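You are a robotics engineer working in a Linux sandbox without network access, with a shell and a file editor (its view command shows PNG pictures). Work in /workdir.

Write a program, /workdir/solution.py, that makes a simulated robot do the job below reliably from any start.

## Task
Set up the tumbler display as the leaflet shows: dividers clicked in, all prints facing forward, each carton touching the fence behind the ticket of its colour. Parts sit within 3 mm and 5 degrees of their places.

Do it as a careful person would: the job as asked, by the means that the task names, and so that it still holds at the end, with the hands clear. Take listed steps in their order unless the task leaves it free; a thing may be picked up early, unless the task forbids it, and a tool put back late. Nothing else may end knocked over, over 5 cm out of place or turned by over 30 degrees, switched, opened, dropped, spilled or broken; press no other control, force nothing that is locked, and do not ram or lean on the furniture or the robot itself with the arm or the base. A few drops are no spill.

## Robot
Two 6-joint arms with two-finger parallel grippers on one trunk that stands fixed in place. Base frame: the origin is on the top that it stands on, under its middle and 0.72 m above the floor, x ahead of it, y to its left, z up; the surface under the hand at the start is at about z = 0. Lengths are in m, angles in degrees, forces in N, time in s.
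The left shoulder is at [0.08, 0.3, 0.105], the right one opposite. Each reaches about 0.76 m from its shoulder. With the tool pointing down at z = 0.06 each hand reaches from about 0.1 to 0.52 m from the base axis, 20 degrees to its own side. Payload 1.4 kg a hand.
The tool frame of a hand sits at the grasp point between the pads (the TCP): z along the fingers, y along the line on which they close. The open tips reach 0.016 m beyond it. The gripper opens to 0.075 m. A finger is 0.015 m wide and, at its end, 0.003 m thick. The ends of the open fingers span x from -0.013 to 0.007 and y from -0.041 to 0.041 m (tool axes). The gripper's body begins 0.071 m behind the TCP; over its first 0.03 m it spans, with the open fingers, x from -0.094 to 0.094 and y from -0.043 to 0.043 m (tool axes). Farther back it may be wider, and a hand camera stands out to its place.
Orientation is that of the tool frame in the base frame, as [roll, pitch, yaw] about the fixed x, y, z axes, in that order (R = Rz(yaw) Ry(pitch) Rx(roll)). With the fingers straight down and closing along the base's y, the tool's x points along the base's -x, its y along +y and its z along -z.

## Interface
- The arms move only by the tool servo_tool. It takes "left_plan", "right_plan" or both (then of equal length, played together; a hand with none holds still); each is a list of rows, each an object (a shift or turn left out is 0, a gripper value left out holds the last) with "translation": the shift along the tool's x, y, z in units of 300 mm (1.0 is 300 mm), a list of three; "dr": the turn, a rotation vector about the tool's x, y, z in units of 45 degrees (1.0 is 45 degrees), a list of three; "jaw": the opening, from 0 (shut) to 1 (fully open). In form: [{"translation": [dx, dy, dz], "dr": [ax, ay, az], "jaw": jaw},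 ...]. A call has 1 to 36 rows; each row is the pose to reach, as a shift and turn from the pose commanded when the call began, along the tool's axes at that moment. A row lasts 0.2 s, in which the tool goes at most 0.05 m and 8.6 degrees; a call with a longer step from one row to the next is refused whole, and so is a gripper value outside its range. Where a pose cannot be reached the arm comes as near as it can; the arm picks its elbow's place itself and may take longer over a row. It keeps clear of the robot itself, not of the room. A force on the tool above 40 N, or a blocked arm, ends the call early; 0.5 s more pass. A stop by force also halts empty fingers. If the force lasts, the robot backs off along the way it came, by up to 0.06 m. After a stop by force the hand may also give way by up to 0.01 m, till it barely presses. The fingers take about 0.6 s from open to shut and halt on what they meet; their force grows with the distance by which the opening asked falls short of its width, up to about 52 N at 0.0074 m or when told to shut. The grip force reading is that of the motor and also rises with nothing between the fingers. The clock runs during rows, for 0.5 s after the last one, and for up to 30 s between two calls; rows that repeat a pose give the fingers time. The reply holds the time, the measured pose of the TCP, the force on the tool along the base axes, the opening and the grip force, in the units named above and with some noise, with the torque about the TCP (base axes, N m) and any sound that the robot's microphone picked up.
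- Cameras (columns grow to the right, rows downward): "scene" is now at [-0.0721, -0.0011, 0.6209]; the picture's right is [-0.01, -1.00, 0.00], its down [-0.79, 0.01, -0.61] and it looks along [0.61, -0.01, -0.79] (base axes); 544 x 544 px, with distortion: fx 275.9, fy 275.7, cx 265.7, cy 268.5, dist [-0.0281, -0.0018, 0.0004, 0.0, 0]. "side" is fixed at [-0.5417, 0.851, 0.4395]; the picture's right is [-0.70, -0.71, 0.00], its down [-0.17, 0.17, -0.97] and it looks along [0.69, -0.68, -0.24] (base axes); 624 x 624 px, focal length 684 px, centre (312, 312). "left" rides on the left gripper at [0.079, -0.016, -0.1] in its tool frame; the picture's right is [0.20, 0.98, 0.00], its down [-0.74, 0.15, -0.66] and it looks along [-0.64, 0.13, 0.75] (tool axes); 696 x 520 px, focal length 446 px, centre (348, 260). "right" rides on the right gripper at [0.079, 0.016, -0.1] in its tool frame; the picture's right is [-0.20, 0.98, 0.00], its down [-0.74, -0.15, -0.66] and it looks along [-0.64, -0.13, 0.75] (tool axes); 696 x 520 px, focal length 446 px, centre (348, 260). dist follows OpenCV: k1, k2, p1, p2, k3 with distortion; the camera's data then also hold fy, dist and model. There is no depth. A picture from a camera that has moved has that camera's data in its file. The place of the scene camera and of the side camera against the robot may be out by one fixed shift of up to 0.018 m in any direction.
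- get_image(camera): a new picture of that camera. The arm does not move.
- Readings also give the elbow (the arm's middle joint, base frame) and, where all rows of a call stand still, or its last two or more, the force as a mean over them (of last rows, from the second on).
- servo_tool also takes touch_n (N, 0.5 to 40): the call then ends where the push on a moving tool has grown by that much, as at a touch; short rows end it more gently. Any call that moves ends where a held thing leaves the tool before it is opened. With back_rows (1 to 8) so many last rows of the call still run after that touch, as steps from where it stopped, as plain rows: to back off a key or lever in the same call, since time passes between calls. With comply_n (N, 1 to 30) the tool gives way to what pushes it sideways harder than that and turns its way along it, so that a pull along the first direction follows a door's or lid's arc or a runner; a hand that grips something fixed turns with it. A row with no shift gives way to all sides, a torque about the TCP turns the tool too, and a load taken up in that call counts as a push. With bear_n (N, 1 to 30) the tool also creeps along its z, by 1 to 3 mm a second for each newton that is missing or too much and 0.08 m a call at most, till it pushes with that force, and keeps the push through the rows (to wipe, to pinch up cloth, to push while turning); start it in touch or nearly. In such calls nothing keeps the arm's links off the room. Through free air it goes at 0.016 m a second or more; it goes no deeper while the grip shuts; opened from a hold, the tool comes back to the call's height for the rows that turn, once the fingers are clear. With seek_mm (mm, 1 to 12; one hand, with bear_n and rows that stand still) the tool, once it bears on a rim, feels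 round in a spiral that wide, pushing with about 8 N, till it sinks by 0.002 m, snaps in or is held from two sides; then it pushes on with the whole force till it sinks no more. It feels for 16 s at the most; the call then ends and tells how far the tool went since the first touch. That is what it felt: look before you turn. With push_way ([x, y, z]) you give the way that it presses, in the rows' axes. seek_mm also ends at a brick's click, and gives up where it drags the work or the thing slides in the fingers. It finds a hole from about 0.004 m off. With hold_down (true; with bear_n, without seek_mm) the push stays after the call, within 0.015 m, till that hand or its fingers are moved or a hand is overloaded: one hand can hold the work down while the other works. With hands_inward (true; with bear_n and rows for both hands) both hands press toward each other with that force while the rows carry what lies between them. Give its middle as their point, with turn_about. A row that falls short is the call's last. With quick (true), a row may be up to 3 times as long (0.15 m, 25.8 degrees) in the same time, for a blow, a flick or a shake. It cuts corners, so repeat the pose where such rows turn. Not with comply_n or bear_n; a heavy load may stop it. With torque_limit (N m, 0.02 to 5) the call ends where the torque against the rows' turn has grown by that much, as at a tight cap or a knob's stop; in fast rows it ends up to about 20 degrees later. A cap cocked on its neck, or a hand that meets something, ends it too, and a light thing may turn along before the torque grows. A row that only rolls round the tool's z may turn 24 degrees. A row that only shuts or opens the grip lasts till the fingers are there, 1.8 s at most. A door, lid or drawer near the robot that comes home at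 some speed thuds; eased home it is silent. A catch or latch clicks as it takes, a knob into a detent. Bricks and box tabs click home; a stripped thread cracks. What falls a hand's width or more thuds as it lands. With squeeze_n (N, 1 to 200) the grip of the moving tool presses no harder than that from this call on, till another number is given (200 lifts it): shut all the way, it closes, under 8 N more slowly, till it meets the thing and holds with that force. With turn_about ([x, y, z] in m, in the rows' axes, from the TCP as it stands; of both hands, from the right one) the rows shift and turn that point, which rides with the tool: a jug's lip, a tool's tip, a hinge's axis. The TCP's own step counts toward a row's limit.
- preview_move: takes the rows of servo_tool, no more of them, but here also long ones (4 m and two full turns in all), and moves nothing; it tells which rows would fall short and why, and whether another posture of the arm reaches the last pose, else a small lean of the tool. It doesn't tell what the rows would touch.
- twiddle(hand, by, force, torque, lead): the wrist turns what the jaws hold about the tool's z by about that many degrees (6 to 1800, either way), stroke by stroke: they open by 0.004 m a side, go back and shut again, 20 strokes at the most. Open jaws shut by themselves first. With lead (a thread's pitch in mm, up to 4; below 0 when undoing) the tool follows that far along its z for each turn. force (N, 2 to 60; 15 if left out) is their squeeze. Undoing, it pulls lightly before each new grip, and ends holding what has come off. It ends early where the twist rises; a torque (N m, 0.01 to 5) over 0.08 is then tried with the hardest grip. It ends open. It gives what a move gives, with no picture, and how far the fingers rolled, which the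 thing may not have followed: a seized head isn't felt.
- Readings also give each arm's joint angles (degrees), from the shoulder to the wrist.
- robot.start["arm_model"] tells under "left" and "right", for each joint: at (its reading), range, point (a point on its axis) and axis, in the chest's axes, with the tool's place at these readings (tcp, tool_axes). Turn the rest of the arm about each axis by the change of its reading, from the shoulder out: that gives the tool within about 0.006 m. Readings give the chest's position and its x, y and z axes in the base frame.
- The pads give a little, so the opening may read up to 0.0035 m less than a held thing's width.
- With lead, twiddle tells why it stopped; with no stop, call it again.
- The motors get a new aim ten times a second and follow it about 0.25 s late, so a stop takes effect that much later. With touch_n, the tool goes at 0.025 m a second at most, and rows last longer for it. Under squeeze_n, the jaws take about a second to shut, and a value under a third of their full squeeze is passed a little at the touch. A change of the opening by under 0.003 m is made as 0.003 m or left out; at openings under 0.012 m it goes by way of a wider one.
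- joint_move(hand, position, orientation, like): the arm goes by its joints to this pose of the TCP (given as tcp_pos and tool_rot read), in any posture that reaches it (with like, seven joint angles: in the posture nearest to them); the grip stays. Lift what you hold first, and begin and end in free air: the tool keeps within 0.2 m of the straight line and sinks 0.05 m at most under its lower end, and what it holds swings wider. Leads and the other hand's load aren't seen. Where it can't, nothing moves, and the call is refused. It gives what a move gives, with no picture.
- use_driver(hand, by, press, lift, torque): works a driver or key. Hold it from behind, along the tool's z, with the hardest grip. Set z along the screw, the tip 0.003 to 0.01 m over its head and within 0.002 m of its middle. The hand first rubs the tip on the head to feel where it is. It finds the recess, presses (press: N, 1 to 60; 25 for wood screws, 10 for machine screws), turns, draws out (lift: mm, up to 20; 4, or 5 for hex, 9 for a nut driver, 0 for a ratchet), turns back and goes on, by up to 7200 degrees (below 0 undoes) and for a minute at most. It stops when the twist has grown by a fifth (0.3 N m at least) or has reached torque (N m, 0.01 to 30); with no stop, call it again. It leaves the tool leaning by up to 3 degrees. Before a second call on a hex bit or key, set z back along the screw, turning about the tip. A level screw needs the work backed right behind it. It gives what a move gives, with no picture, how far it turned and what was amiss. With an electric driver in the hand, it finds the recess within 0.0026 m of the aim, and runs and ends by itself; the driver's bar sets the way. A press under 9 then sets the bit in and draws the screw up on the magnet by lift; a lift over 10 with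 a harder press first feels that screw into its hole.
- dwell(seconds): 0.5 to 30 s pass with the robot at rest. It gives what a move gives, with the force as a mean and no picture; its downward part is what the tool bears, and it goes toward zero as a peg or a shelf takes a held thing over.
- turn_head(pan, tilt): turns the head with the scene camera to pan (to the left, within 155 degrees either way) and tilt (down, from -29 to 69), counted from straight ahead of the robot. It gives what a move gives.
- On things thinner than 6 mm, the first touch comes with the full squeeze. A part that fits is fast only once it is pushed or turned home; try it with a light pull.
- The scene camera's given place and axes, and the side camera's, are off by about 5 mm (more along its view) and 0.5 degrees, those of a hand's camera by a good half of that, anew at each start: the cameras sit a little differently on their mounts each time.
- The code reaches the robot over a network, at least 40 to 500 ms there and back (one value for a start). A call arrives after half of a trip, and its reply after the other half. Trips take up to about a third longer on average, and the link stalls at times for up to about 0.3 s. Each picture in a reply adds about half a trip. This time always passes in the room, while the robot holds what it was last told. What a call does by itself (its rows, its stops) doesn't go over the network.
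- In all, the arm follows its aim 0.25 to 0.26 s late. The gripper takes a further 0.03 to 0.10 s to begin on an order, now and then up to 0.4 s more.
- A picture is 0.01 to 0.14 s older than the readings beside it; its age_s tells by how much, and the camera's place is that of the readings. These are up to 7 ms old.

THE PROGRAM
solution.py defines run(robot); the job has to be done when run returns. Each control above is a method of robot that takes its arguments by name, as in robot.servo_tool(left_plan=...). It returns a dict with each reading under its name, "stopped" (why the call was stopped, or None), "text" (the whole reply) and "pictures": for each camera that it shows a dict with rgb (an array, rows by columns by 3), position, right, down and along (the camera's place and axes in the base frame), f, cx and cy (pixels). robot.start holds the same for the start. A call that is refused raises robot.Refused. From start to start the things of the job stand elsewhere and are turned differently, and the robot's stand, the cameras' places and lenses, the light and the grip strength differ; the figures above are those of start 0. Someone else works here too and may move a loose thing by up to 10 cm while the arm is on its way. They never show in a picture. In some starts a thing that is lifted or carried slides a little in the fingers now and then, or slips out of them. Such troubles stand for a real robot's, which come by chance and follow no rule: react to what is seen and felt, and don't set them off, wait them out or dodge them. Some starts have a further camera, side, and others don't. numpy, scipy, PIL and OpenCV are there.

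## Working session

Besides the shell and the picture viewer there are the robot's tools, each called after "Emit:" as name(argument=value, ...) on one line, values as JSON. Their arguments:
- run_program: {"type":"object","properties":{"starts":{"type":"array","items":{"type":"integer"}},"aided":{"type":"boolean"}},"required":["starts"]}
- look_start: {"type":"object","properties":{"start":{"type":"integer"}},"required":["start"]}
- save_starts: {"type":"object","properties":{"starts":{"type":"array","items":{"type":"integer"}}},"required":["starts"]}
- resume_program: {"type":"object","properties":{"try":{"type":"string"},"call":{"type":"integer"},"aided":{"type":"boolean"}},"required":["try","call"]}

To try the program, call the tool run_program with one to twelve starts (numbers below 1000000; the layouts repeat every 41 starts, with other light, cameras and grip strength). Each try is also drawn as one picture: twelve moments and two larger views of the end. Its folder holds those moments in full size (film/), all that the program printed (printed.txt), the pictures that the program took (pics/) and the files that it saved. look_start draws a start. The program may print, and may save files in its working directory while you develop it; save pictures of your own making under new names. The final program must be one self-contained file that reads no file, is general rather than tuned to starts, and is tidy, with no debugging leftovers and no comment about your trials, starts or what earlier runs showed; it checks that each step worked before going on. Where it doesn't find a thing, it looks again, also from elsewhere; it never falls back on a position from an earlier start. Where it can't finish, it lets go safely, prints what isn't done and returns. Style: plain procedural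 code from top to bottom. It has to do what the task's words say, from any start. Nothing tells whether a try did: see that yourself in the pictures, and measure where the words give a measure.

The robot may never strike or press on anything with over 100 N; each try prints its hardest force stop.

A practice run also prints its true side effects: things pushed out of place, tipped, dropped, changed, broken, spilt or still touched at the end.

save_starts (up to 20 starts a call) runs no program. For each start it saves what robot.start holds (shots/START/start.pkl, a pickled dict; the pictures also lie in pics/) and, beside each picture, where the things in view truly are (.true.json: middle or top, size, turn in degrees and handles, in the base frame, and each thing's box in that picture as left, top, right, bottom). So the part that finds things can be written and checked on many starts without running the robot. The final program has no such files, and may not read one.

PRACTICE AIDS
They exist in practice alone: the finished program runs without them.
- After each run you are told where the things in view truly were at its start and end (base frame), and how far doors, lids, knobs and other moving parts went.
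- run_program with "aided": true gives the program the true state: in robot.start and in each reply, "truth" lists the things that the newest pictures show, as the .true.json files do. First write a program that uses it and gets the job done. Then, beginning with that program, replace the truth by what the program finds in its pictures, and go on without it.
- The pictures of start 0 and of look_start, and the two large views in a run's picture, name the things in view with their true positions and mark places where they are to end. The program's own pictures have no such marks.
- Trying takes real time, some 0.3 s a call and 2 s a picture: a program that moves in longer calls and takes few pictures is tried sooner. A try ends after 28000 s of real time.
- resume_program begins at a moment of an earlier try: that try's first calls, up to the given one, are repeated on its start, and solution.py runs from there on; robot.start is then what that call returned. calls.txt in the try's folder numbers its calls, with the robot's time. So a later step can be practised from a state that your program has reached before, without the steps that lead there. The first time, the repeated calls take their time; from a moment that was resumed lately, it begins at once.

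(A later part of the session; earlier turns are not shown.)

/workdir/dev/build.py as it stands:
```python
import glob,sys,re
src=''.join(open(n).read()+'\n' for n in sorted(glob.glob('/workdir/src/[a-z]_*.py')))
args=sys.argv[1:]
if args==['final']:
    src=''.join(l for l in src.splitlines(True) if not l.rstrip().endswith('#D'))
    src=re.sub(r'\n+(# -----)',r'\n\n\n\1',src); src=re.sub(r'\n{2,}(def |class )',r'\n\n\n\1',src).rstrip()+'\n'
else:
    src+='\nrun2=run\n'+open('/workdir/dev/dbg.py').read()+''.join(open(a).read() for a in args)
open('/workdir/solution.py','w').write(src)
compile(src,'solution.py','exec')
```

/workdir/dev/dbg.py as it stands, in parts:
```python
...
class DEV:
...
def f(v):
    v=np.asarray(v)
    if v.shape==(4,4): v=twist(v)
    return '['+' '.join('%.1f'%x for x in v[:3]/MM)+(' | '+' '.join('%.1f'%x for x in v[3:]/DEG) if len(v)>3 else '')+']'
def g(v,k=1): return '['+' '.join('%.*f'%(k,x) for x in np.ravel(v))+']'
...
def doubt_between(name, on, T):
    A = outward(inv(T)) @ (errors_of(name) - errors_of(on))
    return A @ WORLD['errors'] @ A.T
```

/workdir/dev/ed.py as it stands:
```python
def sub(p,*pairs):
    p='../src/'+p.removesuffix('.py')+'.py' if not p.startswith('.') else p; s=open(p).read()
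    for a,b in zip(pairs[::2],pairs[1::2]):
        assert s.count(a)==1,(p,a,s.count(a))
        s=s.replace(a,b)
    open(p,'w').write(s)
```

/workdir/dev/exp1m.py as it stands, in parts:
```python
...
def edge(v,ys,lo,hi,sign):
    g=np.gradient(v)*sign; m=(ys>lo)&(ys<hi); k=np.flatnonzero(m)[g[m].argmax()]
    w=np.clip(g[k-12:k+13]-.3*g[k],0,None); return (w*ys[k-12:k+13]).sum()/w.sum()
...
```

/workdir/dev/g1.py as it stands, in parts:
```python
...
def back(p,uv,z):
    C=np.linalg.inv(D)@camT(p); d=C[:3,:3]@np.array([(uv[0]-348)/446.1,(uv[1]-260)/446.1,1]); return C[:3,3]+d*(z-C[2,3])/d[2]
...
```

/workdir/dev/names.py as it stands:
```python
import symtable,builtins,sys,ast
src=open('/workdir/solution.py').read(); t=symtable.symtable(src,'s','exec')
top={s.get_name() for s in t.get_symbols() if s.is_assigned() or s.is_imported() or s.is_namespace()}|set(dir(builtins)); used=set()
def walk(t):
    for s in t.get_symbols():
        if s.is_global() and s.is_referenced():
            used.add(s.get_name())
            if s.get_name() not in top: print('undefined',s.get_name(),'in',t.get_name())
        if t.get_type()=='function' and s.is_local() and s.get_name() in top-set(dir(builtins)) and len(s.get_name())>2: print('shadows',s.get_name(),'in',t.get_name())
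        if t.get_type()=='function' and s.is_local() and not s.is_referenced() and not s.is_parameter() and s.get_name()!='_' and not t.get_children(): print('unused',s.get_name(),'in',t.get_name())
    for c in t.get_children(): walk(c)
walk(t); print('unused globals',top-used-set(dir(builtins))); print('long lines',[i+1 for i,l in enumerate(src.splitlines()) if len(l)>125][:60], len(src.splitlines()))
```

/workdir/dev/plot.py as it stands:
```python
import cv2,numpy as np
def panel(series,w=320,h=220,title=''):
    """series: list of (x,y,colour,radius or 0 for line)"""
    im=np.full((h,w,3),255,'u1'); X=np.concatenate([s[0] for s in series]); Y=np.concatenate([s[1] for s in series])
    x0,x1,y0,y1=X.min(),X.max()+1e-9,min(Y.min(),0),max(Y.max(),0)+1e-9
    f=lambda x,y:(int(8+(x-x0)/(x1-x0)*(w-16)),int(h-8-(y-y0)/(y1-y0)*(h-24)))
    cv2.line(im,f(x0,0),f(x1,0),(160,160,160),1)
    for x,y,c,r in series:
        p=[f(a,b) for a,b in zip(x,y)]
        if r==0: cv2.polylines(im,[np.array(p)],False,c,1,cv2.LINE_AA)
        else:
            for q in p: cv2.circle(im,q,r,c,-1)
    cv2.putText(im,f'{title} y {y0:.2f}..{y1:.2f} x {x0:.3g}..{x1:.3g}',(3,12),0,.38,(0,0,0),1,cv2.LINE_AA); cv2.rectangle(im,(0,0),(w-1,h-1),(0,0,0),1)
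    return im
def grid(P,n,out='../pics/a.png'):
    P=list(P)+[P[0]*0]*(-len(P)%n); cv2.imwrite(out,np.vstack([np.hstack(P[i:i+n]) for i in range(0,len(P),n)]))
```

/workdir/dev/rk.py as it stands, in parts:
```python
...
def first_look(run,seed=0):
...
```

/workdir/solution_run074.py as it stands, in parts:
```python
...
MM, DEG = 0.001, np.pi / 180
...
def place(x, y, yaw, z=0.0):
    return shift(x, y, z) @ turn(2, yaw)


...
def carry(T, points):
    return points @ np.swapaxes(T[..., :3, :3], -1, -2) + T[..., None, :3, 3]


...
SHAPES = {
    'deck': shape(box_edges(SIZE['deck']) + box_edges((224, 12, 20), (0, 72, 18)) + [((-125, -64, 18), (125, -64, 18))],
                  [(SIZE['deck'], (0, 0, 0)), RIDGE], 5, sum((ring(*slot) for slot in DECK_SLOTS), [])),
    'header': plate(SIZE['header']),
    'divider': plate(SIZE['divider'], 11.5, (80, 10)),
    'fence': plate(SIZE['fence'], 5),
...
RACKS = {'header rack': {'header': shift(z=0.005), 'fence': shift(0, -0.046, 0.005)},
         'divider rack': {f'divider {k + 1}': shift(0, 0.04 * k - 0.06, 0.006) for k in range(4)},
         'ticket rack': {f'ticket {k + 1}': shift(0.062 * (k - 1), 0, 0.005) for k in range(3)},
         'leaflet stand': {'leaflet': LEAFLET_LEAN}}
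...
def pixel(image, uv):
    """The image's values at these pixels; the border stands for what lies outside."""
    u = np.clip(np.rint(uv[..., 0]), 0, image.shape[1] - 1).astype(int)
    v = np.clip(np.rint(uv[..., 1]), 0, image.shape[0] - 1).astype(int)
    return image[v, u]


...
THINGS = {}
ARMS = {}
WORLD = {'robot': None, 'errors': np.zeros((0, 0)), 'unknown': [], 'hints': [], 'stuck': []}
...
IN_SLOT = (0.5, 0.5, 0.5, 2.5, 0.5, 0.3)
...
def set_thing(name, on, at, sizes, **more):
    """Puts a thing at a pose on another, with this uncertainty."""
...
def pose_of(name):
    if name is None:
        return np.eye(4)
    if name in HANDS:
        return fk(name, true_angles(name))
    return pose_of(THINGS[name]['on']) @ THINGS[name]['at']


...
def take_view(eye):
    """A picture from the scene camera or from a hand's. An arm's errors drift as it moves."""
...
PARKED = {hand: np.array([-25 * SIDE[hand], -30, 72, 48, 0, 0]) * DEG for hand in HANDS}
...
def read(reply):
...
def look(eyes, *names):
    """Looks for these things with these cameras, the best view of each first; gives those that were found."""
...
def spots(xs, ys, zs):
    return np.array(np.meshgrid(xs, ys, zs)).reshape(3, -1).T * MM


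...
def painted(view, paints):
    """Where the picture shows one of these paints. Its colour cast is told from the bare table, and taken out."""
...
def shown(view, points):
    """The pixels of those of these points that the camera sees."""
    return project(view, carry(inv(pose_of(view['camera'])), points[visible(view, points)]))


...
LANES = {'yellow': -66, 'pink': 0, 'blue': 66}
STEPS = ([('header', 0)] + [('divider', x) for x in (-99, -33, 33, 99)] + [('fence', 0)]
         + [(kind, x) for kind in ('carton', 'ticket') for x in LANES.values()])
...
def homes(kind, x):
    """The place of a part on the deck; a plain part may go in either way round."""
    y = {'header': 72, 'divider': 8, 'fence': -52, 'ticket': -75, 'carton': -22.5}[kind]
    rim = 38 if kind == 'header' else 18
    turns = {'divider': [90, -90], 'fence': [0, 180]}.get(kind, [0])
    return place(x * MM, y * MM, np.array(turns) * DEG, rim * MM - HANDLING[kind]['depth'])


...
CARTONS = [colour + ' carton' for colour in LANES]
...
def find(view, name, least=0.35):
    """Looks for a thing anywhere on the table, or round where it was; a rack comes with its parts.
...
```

View /workdir/pics/a.png

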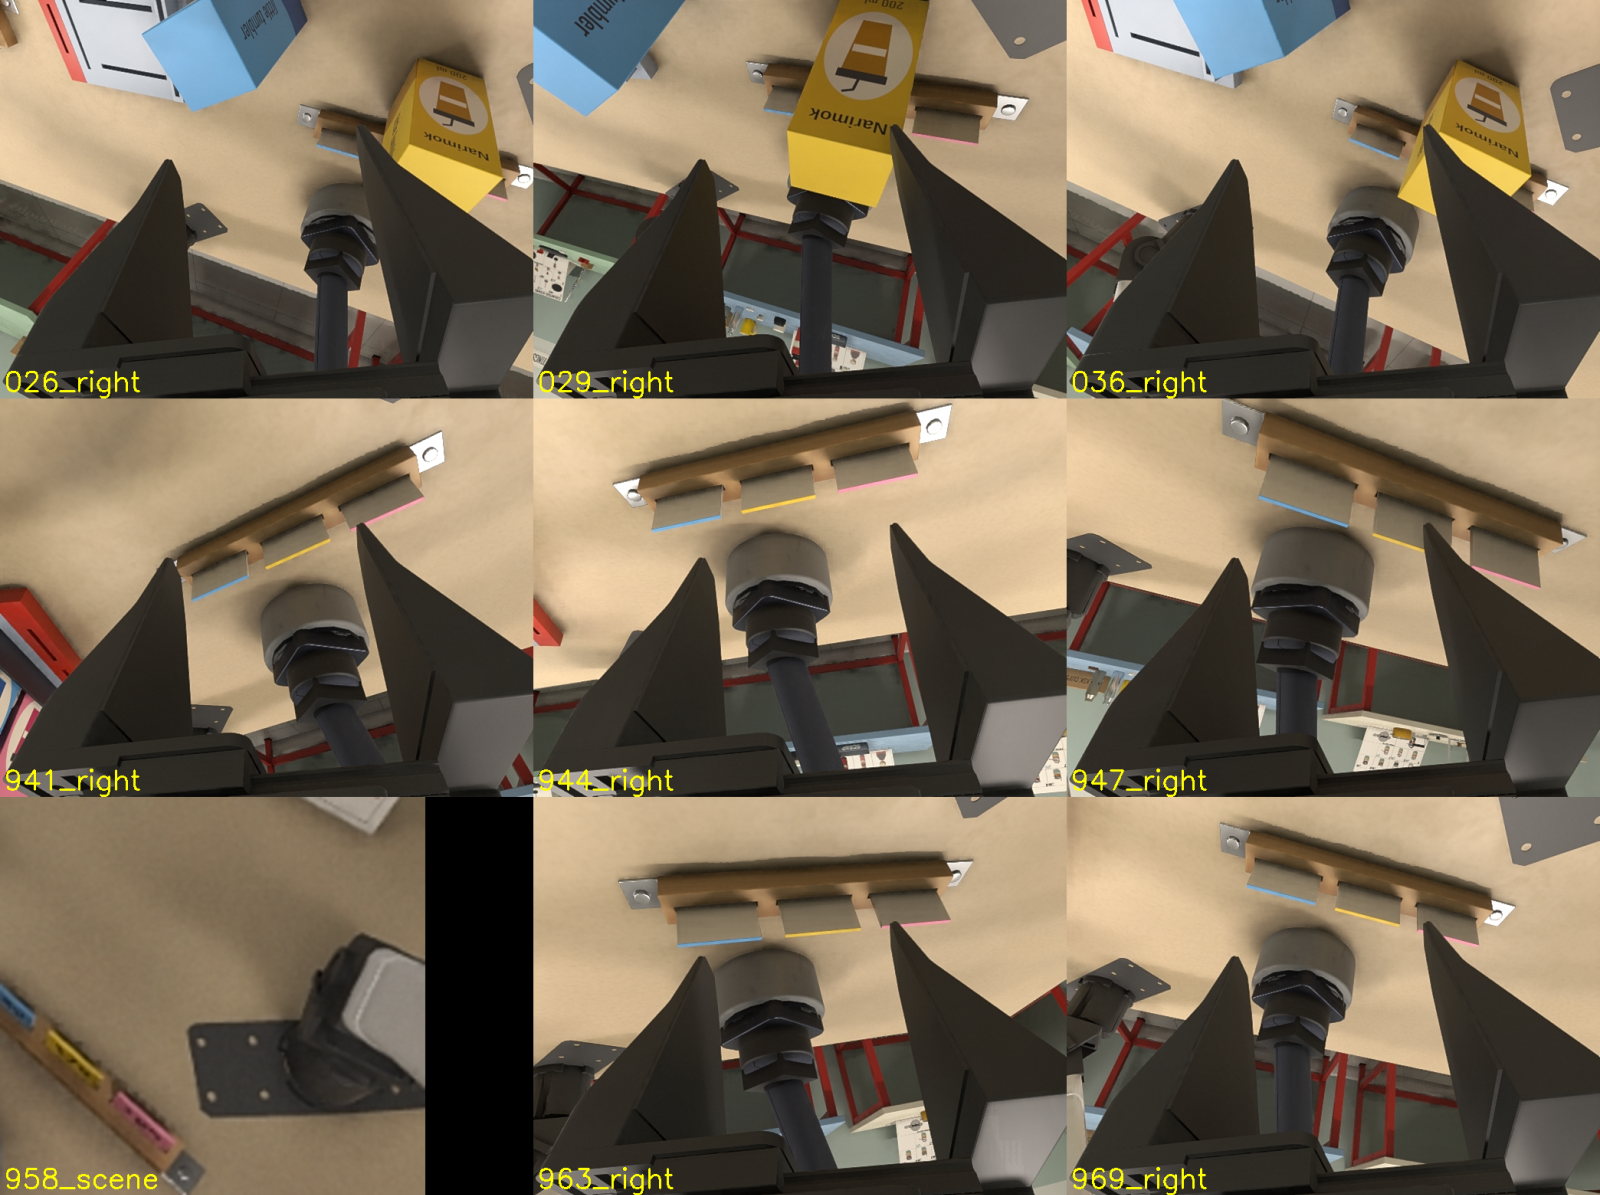

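```bash
cd /workdir/dev; cat > tk9.py <<'E'
import sys
exec(open('/workdir/dev/rk.py').read().split("if __name__")[0])
DEV.say=lambda *a:None
run='076_start3046'
first_look(run)
R=WORLD['robot']; P=lambda n:glob.glob(f'/workdir/runs/{run}/pics/{n:03d}_*.png')[0]
for sc,hands in ((958,(963,966,969,972)),(980,(985,988,991)),(1002,(1007,1010,1013))):
    for n in ('ticket 1','ticket 2','ticket 3','ticket rack'): THINGS.pop(n,None)
    ARMS['right']['q']=PARKED['right'].copy()
    R.left[:]=[P(sc)]; view=take_view('scene'); print(find(view,'ticket rack'),f(pose_of('ticket rack')))
    eye=(inv(pose_of('ticket 2'))@pose_of('scene camera'))[:3,3]; print(' squareness',round(abs(eye[1])/norm(eye),3))
    show=lambda n:print(' ',n,*[g(THINGS[t]['paints'],2)+g(THINGS[t]['votes'][::2],1) for t in RACKS['ticket rack']])
    show(sc)
    for n in hands:
        R.left[:]=[P(n)]; found=look(['right'],'ticket rack',*RACKS['ticket rack']); show((n,len(found)))
E
echo BEFORE; python3 tk9.py | head -7; python3 - <<'E'
from ed import sub
sub('f_search', """                thing['paints'] += [pixel(painted(view, [paint]), uv).mean() for paint in LANES]
""", """                edge = shown(view, carry(pose_of(name), spots(range(-19, 20, 2), [0], [38.2])))
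                masks = np.dstack([painted(view, [paint]) for paint in LANES])
                thing['paints'] += np.maximum(pixel(masks, uv).mean(0), pixel(masks, edge).sum(0) / 20)
""", """    A carton has a pale oval in front and a bar code at the back; a ticket has a dark price in front, and a colour.\"\"\"
""", """    A carton has a pale oval in front and a bar code at the back. A ticket has a dark price in front; its colour
    shows there and on its top edge.\"\"\"
""")
E
echo AFTER; python3 tk9.py; grep -n "^def pixel" -A6 ../src/*; cat load.py
```

```text
BEFORE
True [63.9 -87.3 -0.0 | -0.0 0.0 45.3]
 squareness 0.254
  958 [0.00 0.77 0.00][0.4 -0.4] [0.93 0.00 0.00][0.5 -0.5] [0.00 0.00 0.00][0.0 0.0]
  (963, 4) [0.00 0.77 0.00][-0.1 0.1] [0.93 0.00 0.00][0.1 -0.1] [0.00 0.00 0.00][-0.4 0.4]
  (966, 4) [0.00 0.77 0.00][-0.5 0.5] [0.93 0.00 0.00][-0.2 0.2] [0.00 0.00 0.00][-0.8 0.8]
  (969, 4) [0.00 0.77 0.00][-1.0 1.0] [0.93 0.00 0.00][-0.6 0.6] [0.00 0.00 0.00][-1.3 1.3]
  (972, 4) [0.00 0.77 0.00][-1.4 1.4] [0.93 0.00 0.00][-1.0 1.0] [0.00 0.00 0.00][-1.7 1.7]
AFTER
True [63.9 -87.3 -0.0 | -0.0 0.0 45.3]
 squareness 0.254
  958 [0.00 1.00 0.00][0.4 -0.4] [1.00 0.00 0.00][0.5 -0.5] [0.00 0.00 0.00][0.0 0.0]
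  (963, 4) [0.00 1.70 0.00][-0.1 0.1] [2.00 0.00 0.00][0.1 -0.1] [0.00 0.00 1.00][-0.4 0.4]
  (966, 4) [0.00 2.70 0.00][-0.5 0.5] [3.00 0.00 0.00][-0.2 0.2] [0.00 0.00 1.60][-0.8 0.8]
  (969, 4) [0.00 3.15 0.00][-1.0 1.0] [4.00 0.00 0.00][-0.6 0.6] [0.00 0.00 2.60][-1.3 1.3]
  (972, 4) [0.00 4.15 0.00][-1.4 1.4] [5.00 0.00 0.00][-1.0 1.0] [0.00 0.00 3.55][-1.7 1.7]
True [68.8 -104.9 -0.0 | 0.0 -0.0 -134.8]
 squareness 0.259
  980 [0.00 0.00 1.00][0.0 0.0] [1.00 0.00 0.00][-0.5 0.5] [0.00 1.00 0.00][-0.4 0.4]
  (985, 4) [0.00 0.00 2.00][0.5 -0.5] [1.80 0.00 0.00][-0.1 0.1] [0.00 1.90 0.00][-0.0 0.0]
  (988, 4) [0.00 0.00 2.55][1.0 -1.0] [2.75 0.00 0.00][0.3 -0.3] [0.00 2.70 0.00][0.4 -0.4]
  (991, 4) [0.00 0.00 3.55][1.4 -1.4] [3.75 0.00 0.00][0.7 -0.7] [0.00 3.70 0.00][0.8 -0.8]
True [69.6 -104.8 -0.0 | 0.0 -0.0 -134.6]
 squareness 0.259
  1002 [0.00 0.00 1.00][0.0 0.0] [1.00 0.00 0.00][-0.5 0.5] [0.00 1.00 0.00][-0.4 0.4]
  (1007, 4) [0.00 0.00 2.00][0.4 -0.4] [2.00 0.00 0.00][-0.2 0.2] [0.00 2.00 0.00][-0.0 0.0]
  (1010, 4) [0.00 0.00 3.00][0.9 -0.9] [3.00 0.00 0.00][0.2 -0.2] [0.00 2.75 0.00][0.5 -0.5]
  (1013, 4) [0.00 0.00 4.00][1.4 -1.4] [4.00 0.00 0.00][0.6 -0.6] [0.00 3.75 0.00][0.9 -0.9]
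../src/c_vision.py:38:def pixel(image, uv):
../src/c_vision.py-39-    """The image's values at these pixels; the border stands for what lies outside."""
../src/c_vision.py-40-    u = np.clip(np.rint(uv[..., 0]), 0, image.shape[1] - 1).astype(int)
../src/c_vision.py-41-    v = np.clip(np.rint(uv[..., 1]), 0, image.shape[0] - 1).astype(int)
../src/c_vision.py-42-    return image[v, u]
../src/c_vision.py-43-
../src/c_vision.py-44-
OFFLINE=1
import glob,pickle,time,sys
exec(''.join(open(n).read() for n in sorted(glob.glob('/workdir/src/[a-y]_*.py')))+open('/workdir/dev/dbg.py').read())
np.set_printoptions(precision=2,suppress=True,linewidth=190)
from plot import *
import os; os.makedirs('/workdir/pics/v',exist_ok=True); DEV.out='/workdir/pics/v'
```

```bash
cd /workdir/dev; python3 - <<'E'
from ed import sub
sub('f_search', """                if np.ptp(uv, axis=0).min() > 14:
""", """                if view['camera'] != 'scene camera' and np.ptp(uv, axis=0).min() > 14:
""", """A ticket has a dark price in front; its colour
    shows there and on its top edge.\"\"\"
""", """A ticket has a dark price in front, too fine
    for the head's camera; its colour shows there and on its top edge.\"\"\"
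""")
E
python3 tk9.py | head -7; python3 build.py final; python3 names.py | grep -v 'shadows\|unused . \|unused .* in '; python3 wrap.py; cd ..; diff solution.py solution_run074.py; cp solution.py solution_run077.py; cp -r src src_bak24; grep -n "DEV\|open(\|truth\|pickle" solution.py
```

```text
True [63.9 -87.3 -0.0 | -0.0 0.0 45.3]
 squareness 0.254
  958 [0.00 1.00 0.00][0.0 0.0] [1.00 0.00 0.00][0.0 0.0] [0.00 0.00 0.00][0.0 0.0]
  (963, 4) [0.00 1.70 0.00][-0.4 0.4] [2.00 0.00 0.00][-0.3 0.3] [0.00 0.00 1.00][-0.4 0.4]
  (966, 4) [0.00 2.70 0.00][-0.9 0.9] [3.00 0.00 0.00][-0.7 0.7] [0.00 0.00 1.60][-0.8 0.8]
  (969, 4) [0.00 3.15 0.00][-1.4 1.4] [4.00 0.00 0.00][-1.0 1.0] [0.00 0.00 2.60][-1.3 1.3]
  (972, 4) [0.00 4.15 0.00][-1.8 1.8] [5.00 0.00 0.00][-1.4 1.4] [0.00 0.00 3.55][-1.7 1.7]
unused globals {'grasp_set', '_', 'run', 'pinch_set'}
long lines [] 2827
LEFT
1224,1225c1224
<     A carton has a pale oval in front and a bar code at the back. A ticket has a dark price in front, too fine
<     for the head's camera; its colour shows there and on its top edge."""
---
>     A carton has a pale oval in front and a bar code at the back; a ticket has a dark price in front, and a colour."""
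1235,1237c1234
<                 edge = shown(view, carry(pose_of(name), spots(range(-19, 20, 2), [0], [38.2])))
<                 masks = np.dstack([painted(view, [paint]) for paint in LANES])
<                 thing['paints'] += np.maximum(pixel(masks, uv).mean(0), pixel(masks, edge).sum(0) / 20)
---
>                 thing['paints'] += [pixel(painted(view, [paint]), uv).mean() for paint in LANES]
1239c1236
<                 if view['camera'] != 'scene camera' and np.ptp(uv, axis=0).min() > 14:
---
>                 if np.ptp(uv, axis=0).min() > 14:
```

Emit:
run_program(starts=[3087,3047,3048,3049])

```text
start 3087: the program ran to its end; ended at 3009 s after 2032 calls; force stops 1, the hardest at 40 N; side effects: none; picture: runs/077_start3087/film.png
truly, at the start (base frame, m): display deck middle [0.361, 0.043, 0.019], turned 140.0 degrees; front fence middle [0.593, 0.185, 0.023], turned -135.0 degrees; header board middle [0.625, 0.153, 0.1], turned -135.0 degrees; little tumbler carton middle [0.101, -0.142, 0.063], turned 40.0 degrees; yellow price ticket middle [0.064, -0.106, 0.024], turned -135.0 degrees; little tumbler carton middle [0.223, -0.243, 0.063], turned 79.0 degrees; pink price ticket middle [0.02, -0.15, 0.024], turned -135.0 degrees; little tumbler carton middle [0.247, -0.062, 0.063], turned 79.0 degrees; blue price ticket middle [0.107, -0.062, 0.024], turned -135.0 degrees; lane divider middle [0.523, 0.297, 0.034], turned -135.0 degrees; lane divider middle [0.495, 0.269, 0.034], turned -135.0 degrees; lane divider middle [0.467, 0.24, 0.034], turned -135.0 degrees; lane divider middle [0.438, 0.212, 0.034], turned -135.0 degrees; leaflet middle [0.461, -0.291, 0.133], turned -128.0 degrees
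truly, at the end (base frame, m): display deck middle [0.325, 0.008, 0.019], turned -153.0 degrees; front fence middle [0.301, 0.055, 0.025], turned 27.0 degrees; header board middle [0.358, -0.058, 0.102], turned -153.0 degrees; little tumbler carton middle [0.373, 0.058, 0.081], turned -153.0 degrees; yellow price ticket middle [0.349, 0.105, 0.026], turned -153.0 degrees; little tumbler carton middle [0.313, 0.028, 0.081], turned -153.0 degrees; pink price ticket middle [0.291, 0.076, 0.026], turned -153.0 degrees; little tumbler carton middle [0.255, -0.002, 0.081], turned -153.0 degrees; blue price ticket middle [0.232, 0.046, 0.026], turned -153.0 degrees; lane divider middle [0.417, 0.046, 0.036], turned -153.0 degrees; lane divider middle [0.358, 0.016, 0.036], turned -153.0 degrees; lane divider middle [0.299, -0.014, 0.036], turned -153.0 degrees; lane divider middle [0.24, -0.044, 0.036], turned -153.0 degrees
Trouble: no hand can bring the header to its place
Trouble: the header does not find its slot
Trouble: the deck is not where it was
Trouble: the fence sticks on the rim of its slot
Trouble: the fence sticks on the rim of its slot
Trouble: the fence sticks on the rim of its slot
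Trouble: the fence sticks on the rim of its slot
Trouble: the fence slipped out of the fingers
Trouble: the yellow carton does not sit right
Trouble: the blue carton does not sit right
The display is set up.

start 3047: the program ran to its end; ended at 1513 s after 1091 calls; force stops 0; side effects: none; picture: runs/077_start3047/film.png
truly, at the start (base frame, m): display deck middle [0.366, 0.006, 0.019], turned -171.0 degrees; front fence middle [0.438, 0.3, 0.023], turned -90.0 degrees; header board middle [0.484, 0.3, 0.1], turned -90.0 degrees; little tumbler carton middle [0.472, -0.275, 0.063], turned 95.0 degrees; yellow price ticket middle [0.27, -0.28, 0.024], turned -90.0 degrees; little tumbler carton middle [0.489, -0.378, 0.063], turned -1.0 degrees; pink price ticket middle [0.27, -0.342, 0.024], turned -90.0 degrees; little tumbler carton middle [0.379, -0.228, 0.063], turned 121.0 degrees; blue price ticket middle [0.27, -0.218, 0.024], turned -90.0 degrees; lane divider middle [0.31, 0.33, 0.034], turned -90.0 degrees; lane divider middle [0.31, 0.29, 0.034], turned -90.0 degrees; lane divider middle [0.31, 0.25, 0.034], turned -90.0 degrees; lane divider middle [0.31, 0.21, 0.034], turned -90.0 degrees; leaflet middle [0.666, -0.053, 0.133], turned -102.0 degrees
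truly, at the end (base frame, m): display deck middle [0.388, -0.01, 0.019], turned -135.0 degrees; front fence middle [0.351, 0.026, 0.025], turned -135.0 degrees; header board middle [0.44, -0.063, 0.102], turned -135.0 degrees; little tumbler carton middle [0.418, 0.051, 0.081], turned -134.0 degrees; yellow price ticket middle [0.381, 0.09, 0.026], turned -135.0 degrees; little tumbler carton middle [0.371, 0.005, 0.081], turned -135.0 degrees; pink price ticket middle [0.334, 0.043, 0.026], turned -135.0 degrees; little tumbler carton middle [0.324, -0.042, 0.081], turned -135.0 degrees; blue price ticket middle [0.288, -0.004, 0.026], turned -135.0 degrees; lane divider middle [0.324, -0.086, 0.036], turned -135.0 degrees; lane divider middle [0.37, -0.039, 0.036], turned -135.0 degrees; lane divider middle [0.417, 0.007, 0.036], turned -135.0 degrees; lane divider middle [0.463, 0.054, 0.036], turned -135.0 degrees
The display is set up.

start 3048: the program ran to its end; ended at 1767 s after 1269 calls; force stops 0; side effects: none; picture: runs/077_start3048/film.png
truly, at the start (base frame, m): display deck middle [0.337, -0.209, 0.019], turned 73.0 degrees; front fence middle [0.338, 0.1, 0.023], turned -90.0 degrees; header board middle [0.384, 0.1, 0.1], turned -90.0 degrees; little tumbler carton middle [0.372, -0.465, 0.063], turned 72.0 degrees; yellow price ticket middle [0.17, -0.48, 0.024], turned -90.0 degrees; little tumbler carton middle [0.257, -0.563, 0.063], turned 76.0 degrees; pink price ticket middle [0.17, -0.542, 0.024], turned -90.0 degrees; little tumbler carton middle [0.232, -0.41, 0.063], turned 76.0 degrees; blue price ticket middle [0.17, -0.418, 0.024], turned -90.0 degrees; lane divider middle [0.21, 0.13, 0.034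], turned -90.0 degrees; lane divider middle [0.21, 0.09, 0.034], turned -90.0 degrees; lane divider middle [0.21, 0.05, 0.034], turned -90.0 degrees; lane divider middle [0.21, 0.01, 0.034], turned -90.0 degrees; leaflet middle [0.589, -0.376, 0.133], turned -91.0 degrees; tumbler shipping case middle [0.6, 0.31, 0.068], turned -87.0 degrees
truly, at the end (base frame, m): display deck middle [0.321, -0.151, 0.019], turned -12.0 degrees; front fence middle [0.309, -0.201, 0.025], turned 168.0 degrees; header board middle [0.337, -0.079, 0.102], turned -12.0 degrees; little tumbler carton middle [0.252, -0.159, 0.081], turned -12.0 degrees; yellow price ticket middle [0.24, -0.211, 0.026], turned -12.0 degrees; little tumbler carton middle [0.316, -0.172, 0.081], turned -12.0 degrees; pink price ticket middle [0.305, -0.224, 0.026], turned -12.0 degrees; little tumbler carton middle [0.379, -0.186, 0.081], turned -12.0 degrees; blue price ticket middle [0.369, -0.239, 0.026], turned -12.0 degrees; lane divider middle [0.355, -0.15, 0.036], turned -12.0 degrees; lane divider middle [0.226, -0.122, 0.036], turned -13.0 degrees; lane divider middle [0.29, -0.136, 0.036], turned -13.0 degrees; lane divider middle [0.419, -0.164, 0.036], turned -12.0 degrees
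Trouble: the yellow carton does not sit right
The display is set up.

start 3049: the program ran to its end; ended at 1759 s after 1279 calls; force stops 0; side effects: none; picture: runs/077_start3049/film.png
truly, at the start (base frame, m): display deck middle [0.302, -0.273, 0.019], turned -21.0 degrees; front fence middle [0.388, 0.05, 0.023], turned -90.0 degrees; header board middle [0.434, 0.05, 0.1], turned -90.0 degrees; little tumbler carton middle [0.402, -0.576, 0.063], turned 49.0 degrees; yellow price ticket middle [0.22, -0.53, 0.024], turned -90.0 degrees; little tumbler carton middle [0.297, -0.543, 0.063], turned 66.0 degrees; pink price ticket middle [0.22, -0.592, 0.024], turned -90.0 degrees; little tumbler carton middle [0.374, -0.448, 0.063], turned 92.0 degrees; blue price ticket middle [0.22, -0.468, 0.024], turned -90.0 degrees; lane divider middle [0.26, 0.08, 0.034], turned -90.0 degrees; lane divider middle [0.26, 0.04, 0.034], turned -90.0 degrees; lane divider middle [0.26, 0.0, 0.034], turned -90.0 degrees; lane divider middle [0.26, -0.04, 0.034], turned -90.0 degrees; leaflet middle [0.6, -0.411, 0.133], turned -90.0 degrees; tumbler shipping case middle [0.65, 0.26, 0.068], turned -87.0 degrees
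truly, at the end (base frame, m): display deck middle [0.327, -0.237, 0.019], turned -10.0 degrees; front fence middle [0.317, -0.288, 0.025], turned 170.0 degrees; header board middle [0.339, -0.168, 0.102], turned -10.0 degrees; little tumbler carton middle [0.256, -0.247, 0.081], turned -10.0 degrees; yellow price ticket middle [0.249, -0.299, 0.026], turned -10.0 degrees; little tumbler carton middle [0.32, -0.258, 0.081], turned -10.0 degrees; pink price ticket middle [0.313, -0.311, 0.026], turned -10.0 degrees; little tumbler carton middle [0.386, -0.27, 0.081], turned -10.0 degrees; blue price ticket middle [0.378, -0.323, 0.026], turned -10.0 degrees; lane divider middle [0.231, -0.211, 0.036], turned -10.0 degrees; lane divider middle [0.295, -0.223, 0.036], turned -10.0 degrees; lane divider middle [0.36, -0.235, 0.036], turned -10.0 degrees; lane divider middle [0.425, -0.246, 0.036], turned -11.0 degrees
Trouble: the pink carton does not sit right
Trouble: the pink carton does not sit right
The display is set up.
```

```bash
cd /workdir; cmp solution.py solution_run077.py && echo same; python3 dev/chk.py <<'E'
3087; D 325 8 19 -153; f 301 55 25 27; h 358 -58 102 -153; c 373 58 81 -153; y 349 105 26 -153; c 313 28 81 -153; p 291 76 26 -153; c 255 -2 81 -153; b 232 46 26 -153; d 417 46 36 -153; d 358 16 36 -153; d 299 -14 36 -153; d 240 -44 36 -153
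3047; D 388 -10 19 -135; f 351 26 25 -135; h 440 -63 102 -135; c 418 51 81 -134; y 381 90 26 -135; c 371 5 81 -135; p 334 43 26 -135; c 324 -42 81 -135; b 288 -4 26 -135; d 324 -86 36 -135; d 370 -39 36 -135; d 417 7 36 -135; d 463 54 36 -135
3048; D 321 -151 19 -12; f 309 -201 25 168; h 337 -79 102 -12; c 252 -159 81 -12; y 240 -211 26 -12; c 316 -172 81 -12; p 305 -224 26 -12; c 379 -186 81 -12; b 369 -239 26 -12; d 355 -150 36 -12; d 226 -122 36 -13; d 290 -136 36 -13; d 419 -164 36 -12
3049; D 327 -237 19 -10; f 317 -288 25 170; h 339 -168 102 -10; c 256 -247 81 -10; y 249 -299 26 -10; c 320 -258 81 -10; p 313 -311 26 -10; c 386 -270 81 -10; b 378 -323 26 -10; d 231 -211 36 -10; d 295 -223 36 -10; d 360 -235 36 -10; d 425 -246 36 -11
E
python3 dev/front.py 077_start3087:325,8,-153 077_start3047:388,-10,-135 077_start3048:321,-151,-12 077_start3049:327,-237,-10; head -30 solution.py; grep -n -i "start [0-9]\|trial\|earlier run\|debug\|#D\|imwrite" solution.py
```

```text
same
3087 12 parts; worst 1.8 mm 0 deg | h(0.4,1.8,0) c(1.7,-0.8,0)
3047 12 parts; worst 2.4 mm 1 deg | h(1.0,2.2,0) c(1.6,0.8,0) c(1.8,-0.4,0)
3048 12 parts; worst 2.0 mm 1 deg | h(0.3,1.8,0) c(-1.9,0.7,0)
3049 12 parts; worst 3.1 mm 1 deg | h(-0.7,-2.0,0) c(-2.0,-0.2,0) c(-3.1,0.6,0) c(-2.0,0.7,0)
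"""Sets up the tumbler display as its leaflet shows: header, dividers, fence, cartons, tickets.

All things are found by fitting their edges to the cameras' pictures. The deck is slid to where the arms can work
on it; each part is then taken from its rack, felt into its slot or lane, and looked at once it is in.
"""
import re
from contextlib import suppress
from functools import partial

import cv2
import numpy as np
from numpy.linalg import inv, norm
from scipy.ndimage import grey_erosion
from scipy.optimize import linear_sum_assignment
from scipy.spatial.transform import Rotation

MM, DEG = 0.001, np.pi / 180
RANDOM = np.random.default_rng(1)


# ---------------------------------------------------------------- poses


def turn(axis, angle):
    """The pose (or poses) turned about the x, y or z axis."""
    angle = np.asarray(angle, float)
    T = np.zeros(angle.shape + (4, 4))
    i, j = (axis + 1) % 3, (axis + 2) % 3
    T[..., axis, axis] = T[..., 3, 3] = 1
    T[..., i, i] = T[..., j, j] = np.cos(angle)
```

View /workdir/pics/a.png

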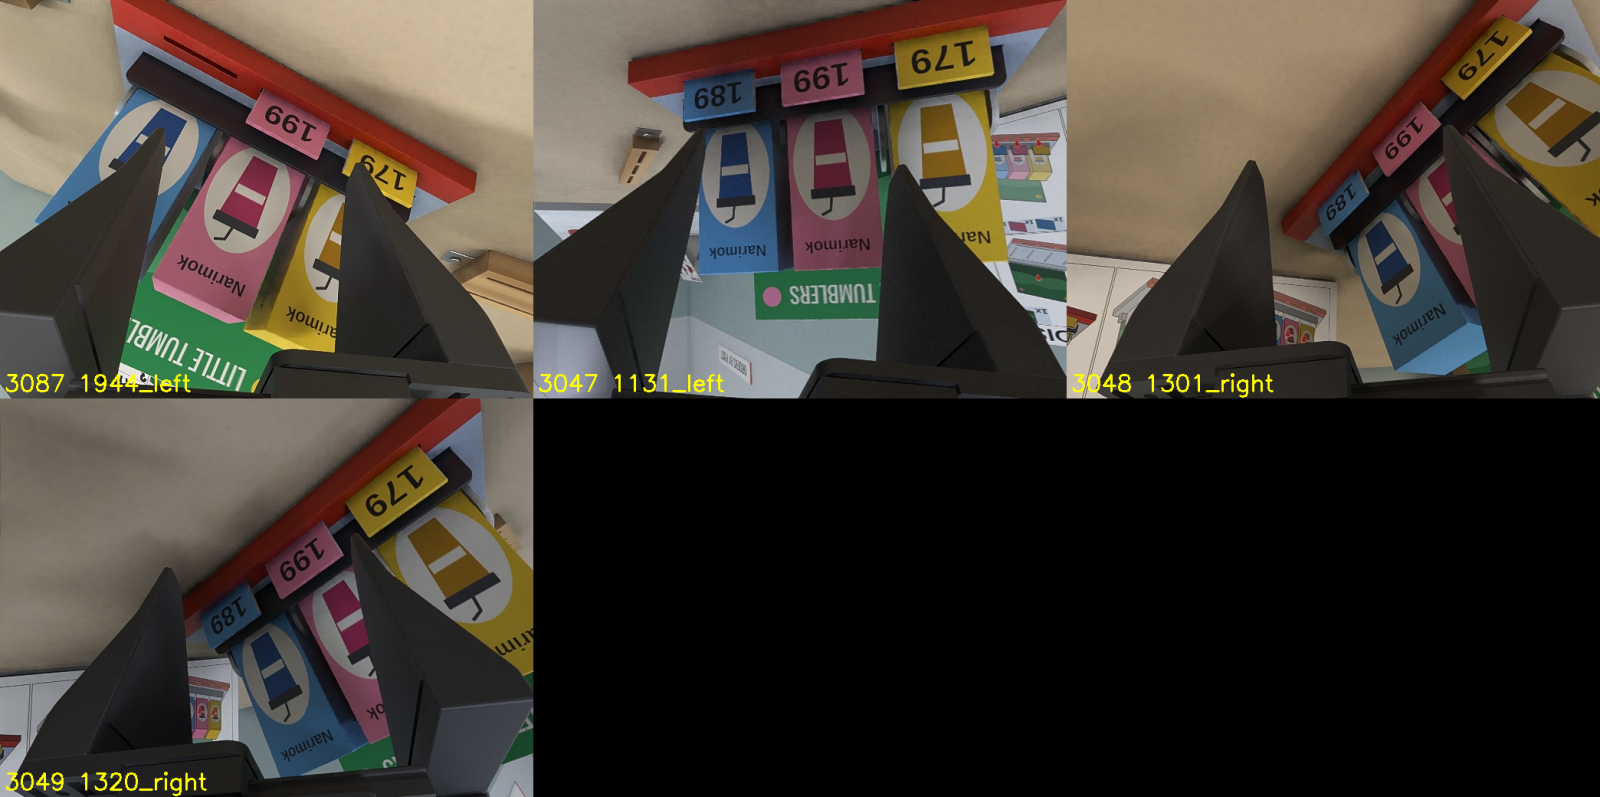

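```bash
cd /workdir; python3 - <<'E'
import numpy as np
r=np.random.default_rng(0); N=4000000
D=np.array([327,-237])+r.uniform(-.5,.5,(N,2)); w=np.radians(-10+r.uniform(-.5,.5,N)); c,s=np.cos(w),np.sin(w)
ok=np.ones(N,bool)
for x,p in zip((-99,-33,33,99),((231,-211),(295,-223),(360,-235),(425,-246))):
    a=x+r.uniform(-.15,.15,N); b=8+r.uniform(-.15,.15,N)
    ok&=(np.abs(D+np.c_[c*a-s*b,s*a+c*b]-p)<=.5).all(1)
D,c,s=D[ok],c[ok],s[ok]; print('deck poses that agree with the rounded figures:',ok.sum())
for n,p,g in (('yellow',(256,-247),-66),('pink',(320,-258),0),('blue',(386,-270),66)):
    v=p+r.uniform(-.5,.5,D.shape)-D; x=c*v[:,0]+s*v[:,1]-g; y=-s*v[:,0]+c*v[:,1]+22.5; d=np.hypot(x,y)
    print(n,'x',np.percentile(x,[0,50,100]).round(2),'y',np.percentile(y,[0,50,100]).round(2),'dist',np.percentile(d,[0,50,100]).round(2),'share<=3:',(d<=3).mean().round(2))
E
cat > dev/m49.py <<'E'
exec(open('/workdir/dev/rk.py').read().split("if __name__")[0])
DEV.say=lambda *a:None
run='077_start3049'; first_look(run); R=WORLD['robot']
fs=[n for n in sorted(glob.glob(f'/workdir/runs/{run}/pics/*.png'),key=lambda n:int(os.path.basename(n).split('_')[0])) if 'scene' not in n][-22:]
out=[]
for fn in fs:
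    set_thing('deck',None,place(.327,-.237,-10.2*DEG),(12,12,5,1.5,1.5,3),kind='deck',shape=SHAPES['deck'])
    names=['header']+[f'divider {k}' for k in (1,2,3,4)]+['fence']+CARTONS+[f'ticket {k}' for k in (1,2,3)]
    for n,s in zip(names,STEPS): set_thing(n,'deck',homes(*s)[0],(3,3,.3,.3,.3,2) if 'carton' in n else IN_SLOT,kind=s[0],shape=SHAPES[s[0]])
    R.left[:]=[fn]; h=fn[:-4].split('_')[-1]; found=look([h],'deck',*CARTONS)
    if {'deck','pink carton'}<=found:
        sd=np.sqrt(np.diag(doubt_between('pink carton','deck',pose_of('pink carton'))))[0]/MM
        e=[((THINGS[n]['at']-homes(*s)[0])@(0,0,.0625,1))[:2]/MM for n,s in zip(CARTONS,STEPS[6:])]; out.append(e)
        print(os.path.basename(fn),*[g(x) for x in e],'sd %.1f'%sd)
print('median',np.median(out,0).round(2).tolist())
E
timeout 100 python3 dev/m49.py
```

```text
deck poses that agree with the rounded figures: 5172
yellow x [-2.31 -1.6  -0.91] y [-1.06 -0.19  0.63] dist [1.05 1.64 2.31] share<=3: 1.0
pink x [-3.4  -2.67 -2.02] y [-0.38  0.33  1.08] dist [2.02 2.71 3.52] share<=3: 0.8
blue x [-2.28 -1.59 -0.93] y [-0.58  0.23  1.02] dist [0.93 1.65 2.35] share<=3: 1.0
1288_right.png [-1.5 1.2] [-2.0 1.0] [-0.1 0.8] sd 0.6
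1291_left.png [-1.4 -1.9] [-5.3 -2.1] [-6.2 -2.1] sd 0.8
1294_right.png [-1.1 -0.2] [-2.2 -0.2] [-0.2 -0.4] sd 0.4
1296_right.png [-2.4 -0.2] [-3.2 -0.3] [-1.6 -0.4] sd 0.5
1298_right.png [0.0 0.0] [-2.9 -0.9] [-1.4 -0.7] sd 0.9
1300_right.png [-0.7 -0.2] [-3.3 0.0] [-1.9 0.0] sd 0.5
1302_right.png [-0.0 -2.6] [-3.1 2.7] [-1.3 1.6] sd 0.6
1304_right.png [-1.2 1.2] [-2.2 0.7] [-0.4 1.0] sd 0.5
1306_right.png [-0.6 0.3] [-0.5 1.0] [0.4 0.3] sd 0.4
1308_right.png [-2.2 1.0] [-3.0 0.7] [-1.4 0.2] sd 0.3
1310_right.png [-0.8 -0.4] [-3.7 0.8] [-1.7 0.7] sd 0.4
1312_right.png [-2.2 0.5] [-3.1 0.1] [-1.7 0.2] sd 0.3
1314_right.png [-1.3 0.0] [-1.5 0.4] [0.0 0.0] sd 0.7
1316_right.png [-1.3 0.8] [-2.2 0.8] [-0.9 0.6] sd 0.6
1318_right.png [-1.0 0.9] [-1.9 0.9] [-0.5 0.7] sd 0.5
1320_right.png [-0.4 -0.1] [-1.9 0.5] [-0.8 1.5] sd 1.2
1327_right.png [-1.0 -0.1] [-1.9 -0.2] [-0.5 -0.2] sd 0.7
1329_right.png [-0.3 -1.5] [-0.9 -1.5] [1.8 -1.9] sd 0.4
1331_right.png [-2.2 0.6] [-2.9 0.3] [-1.0 0.1] sd 0.5
median [[-1.06, 0.0], [-2.22, 0.43], [-0.88, 0.23]]
```

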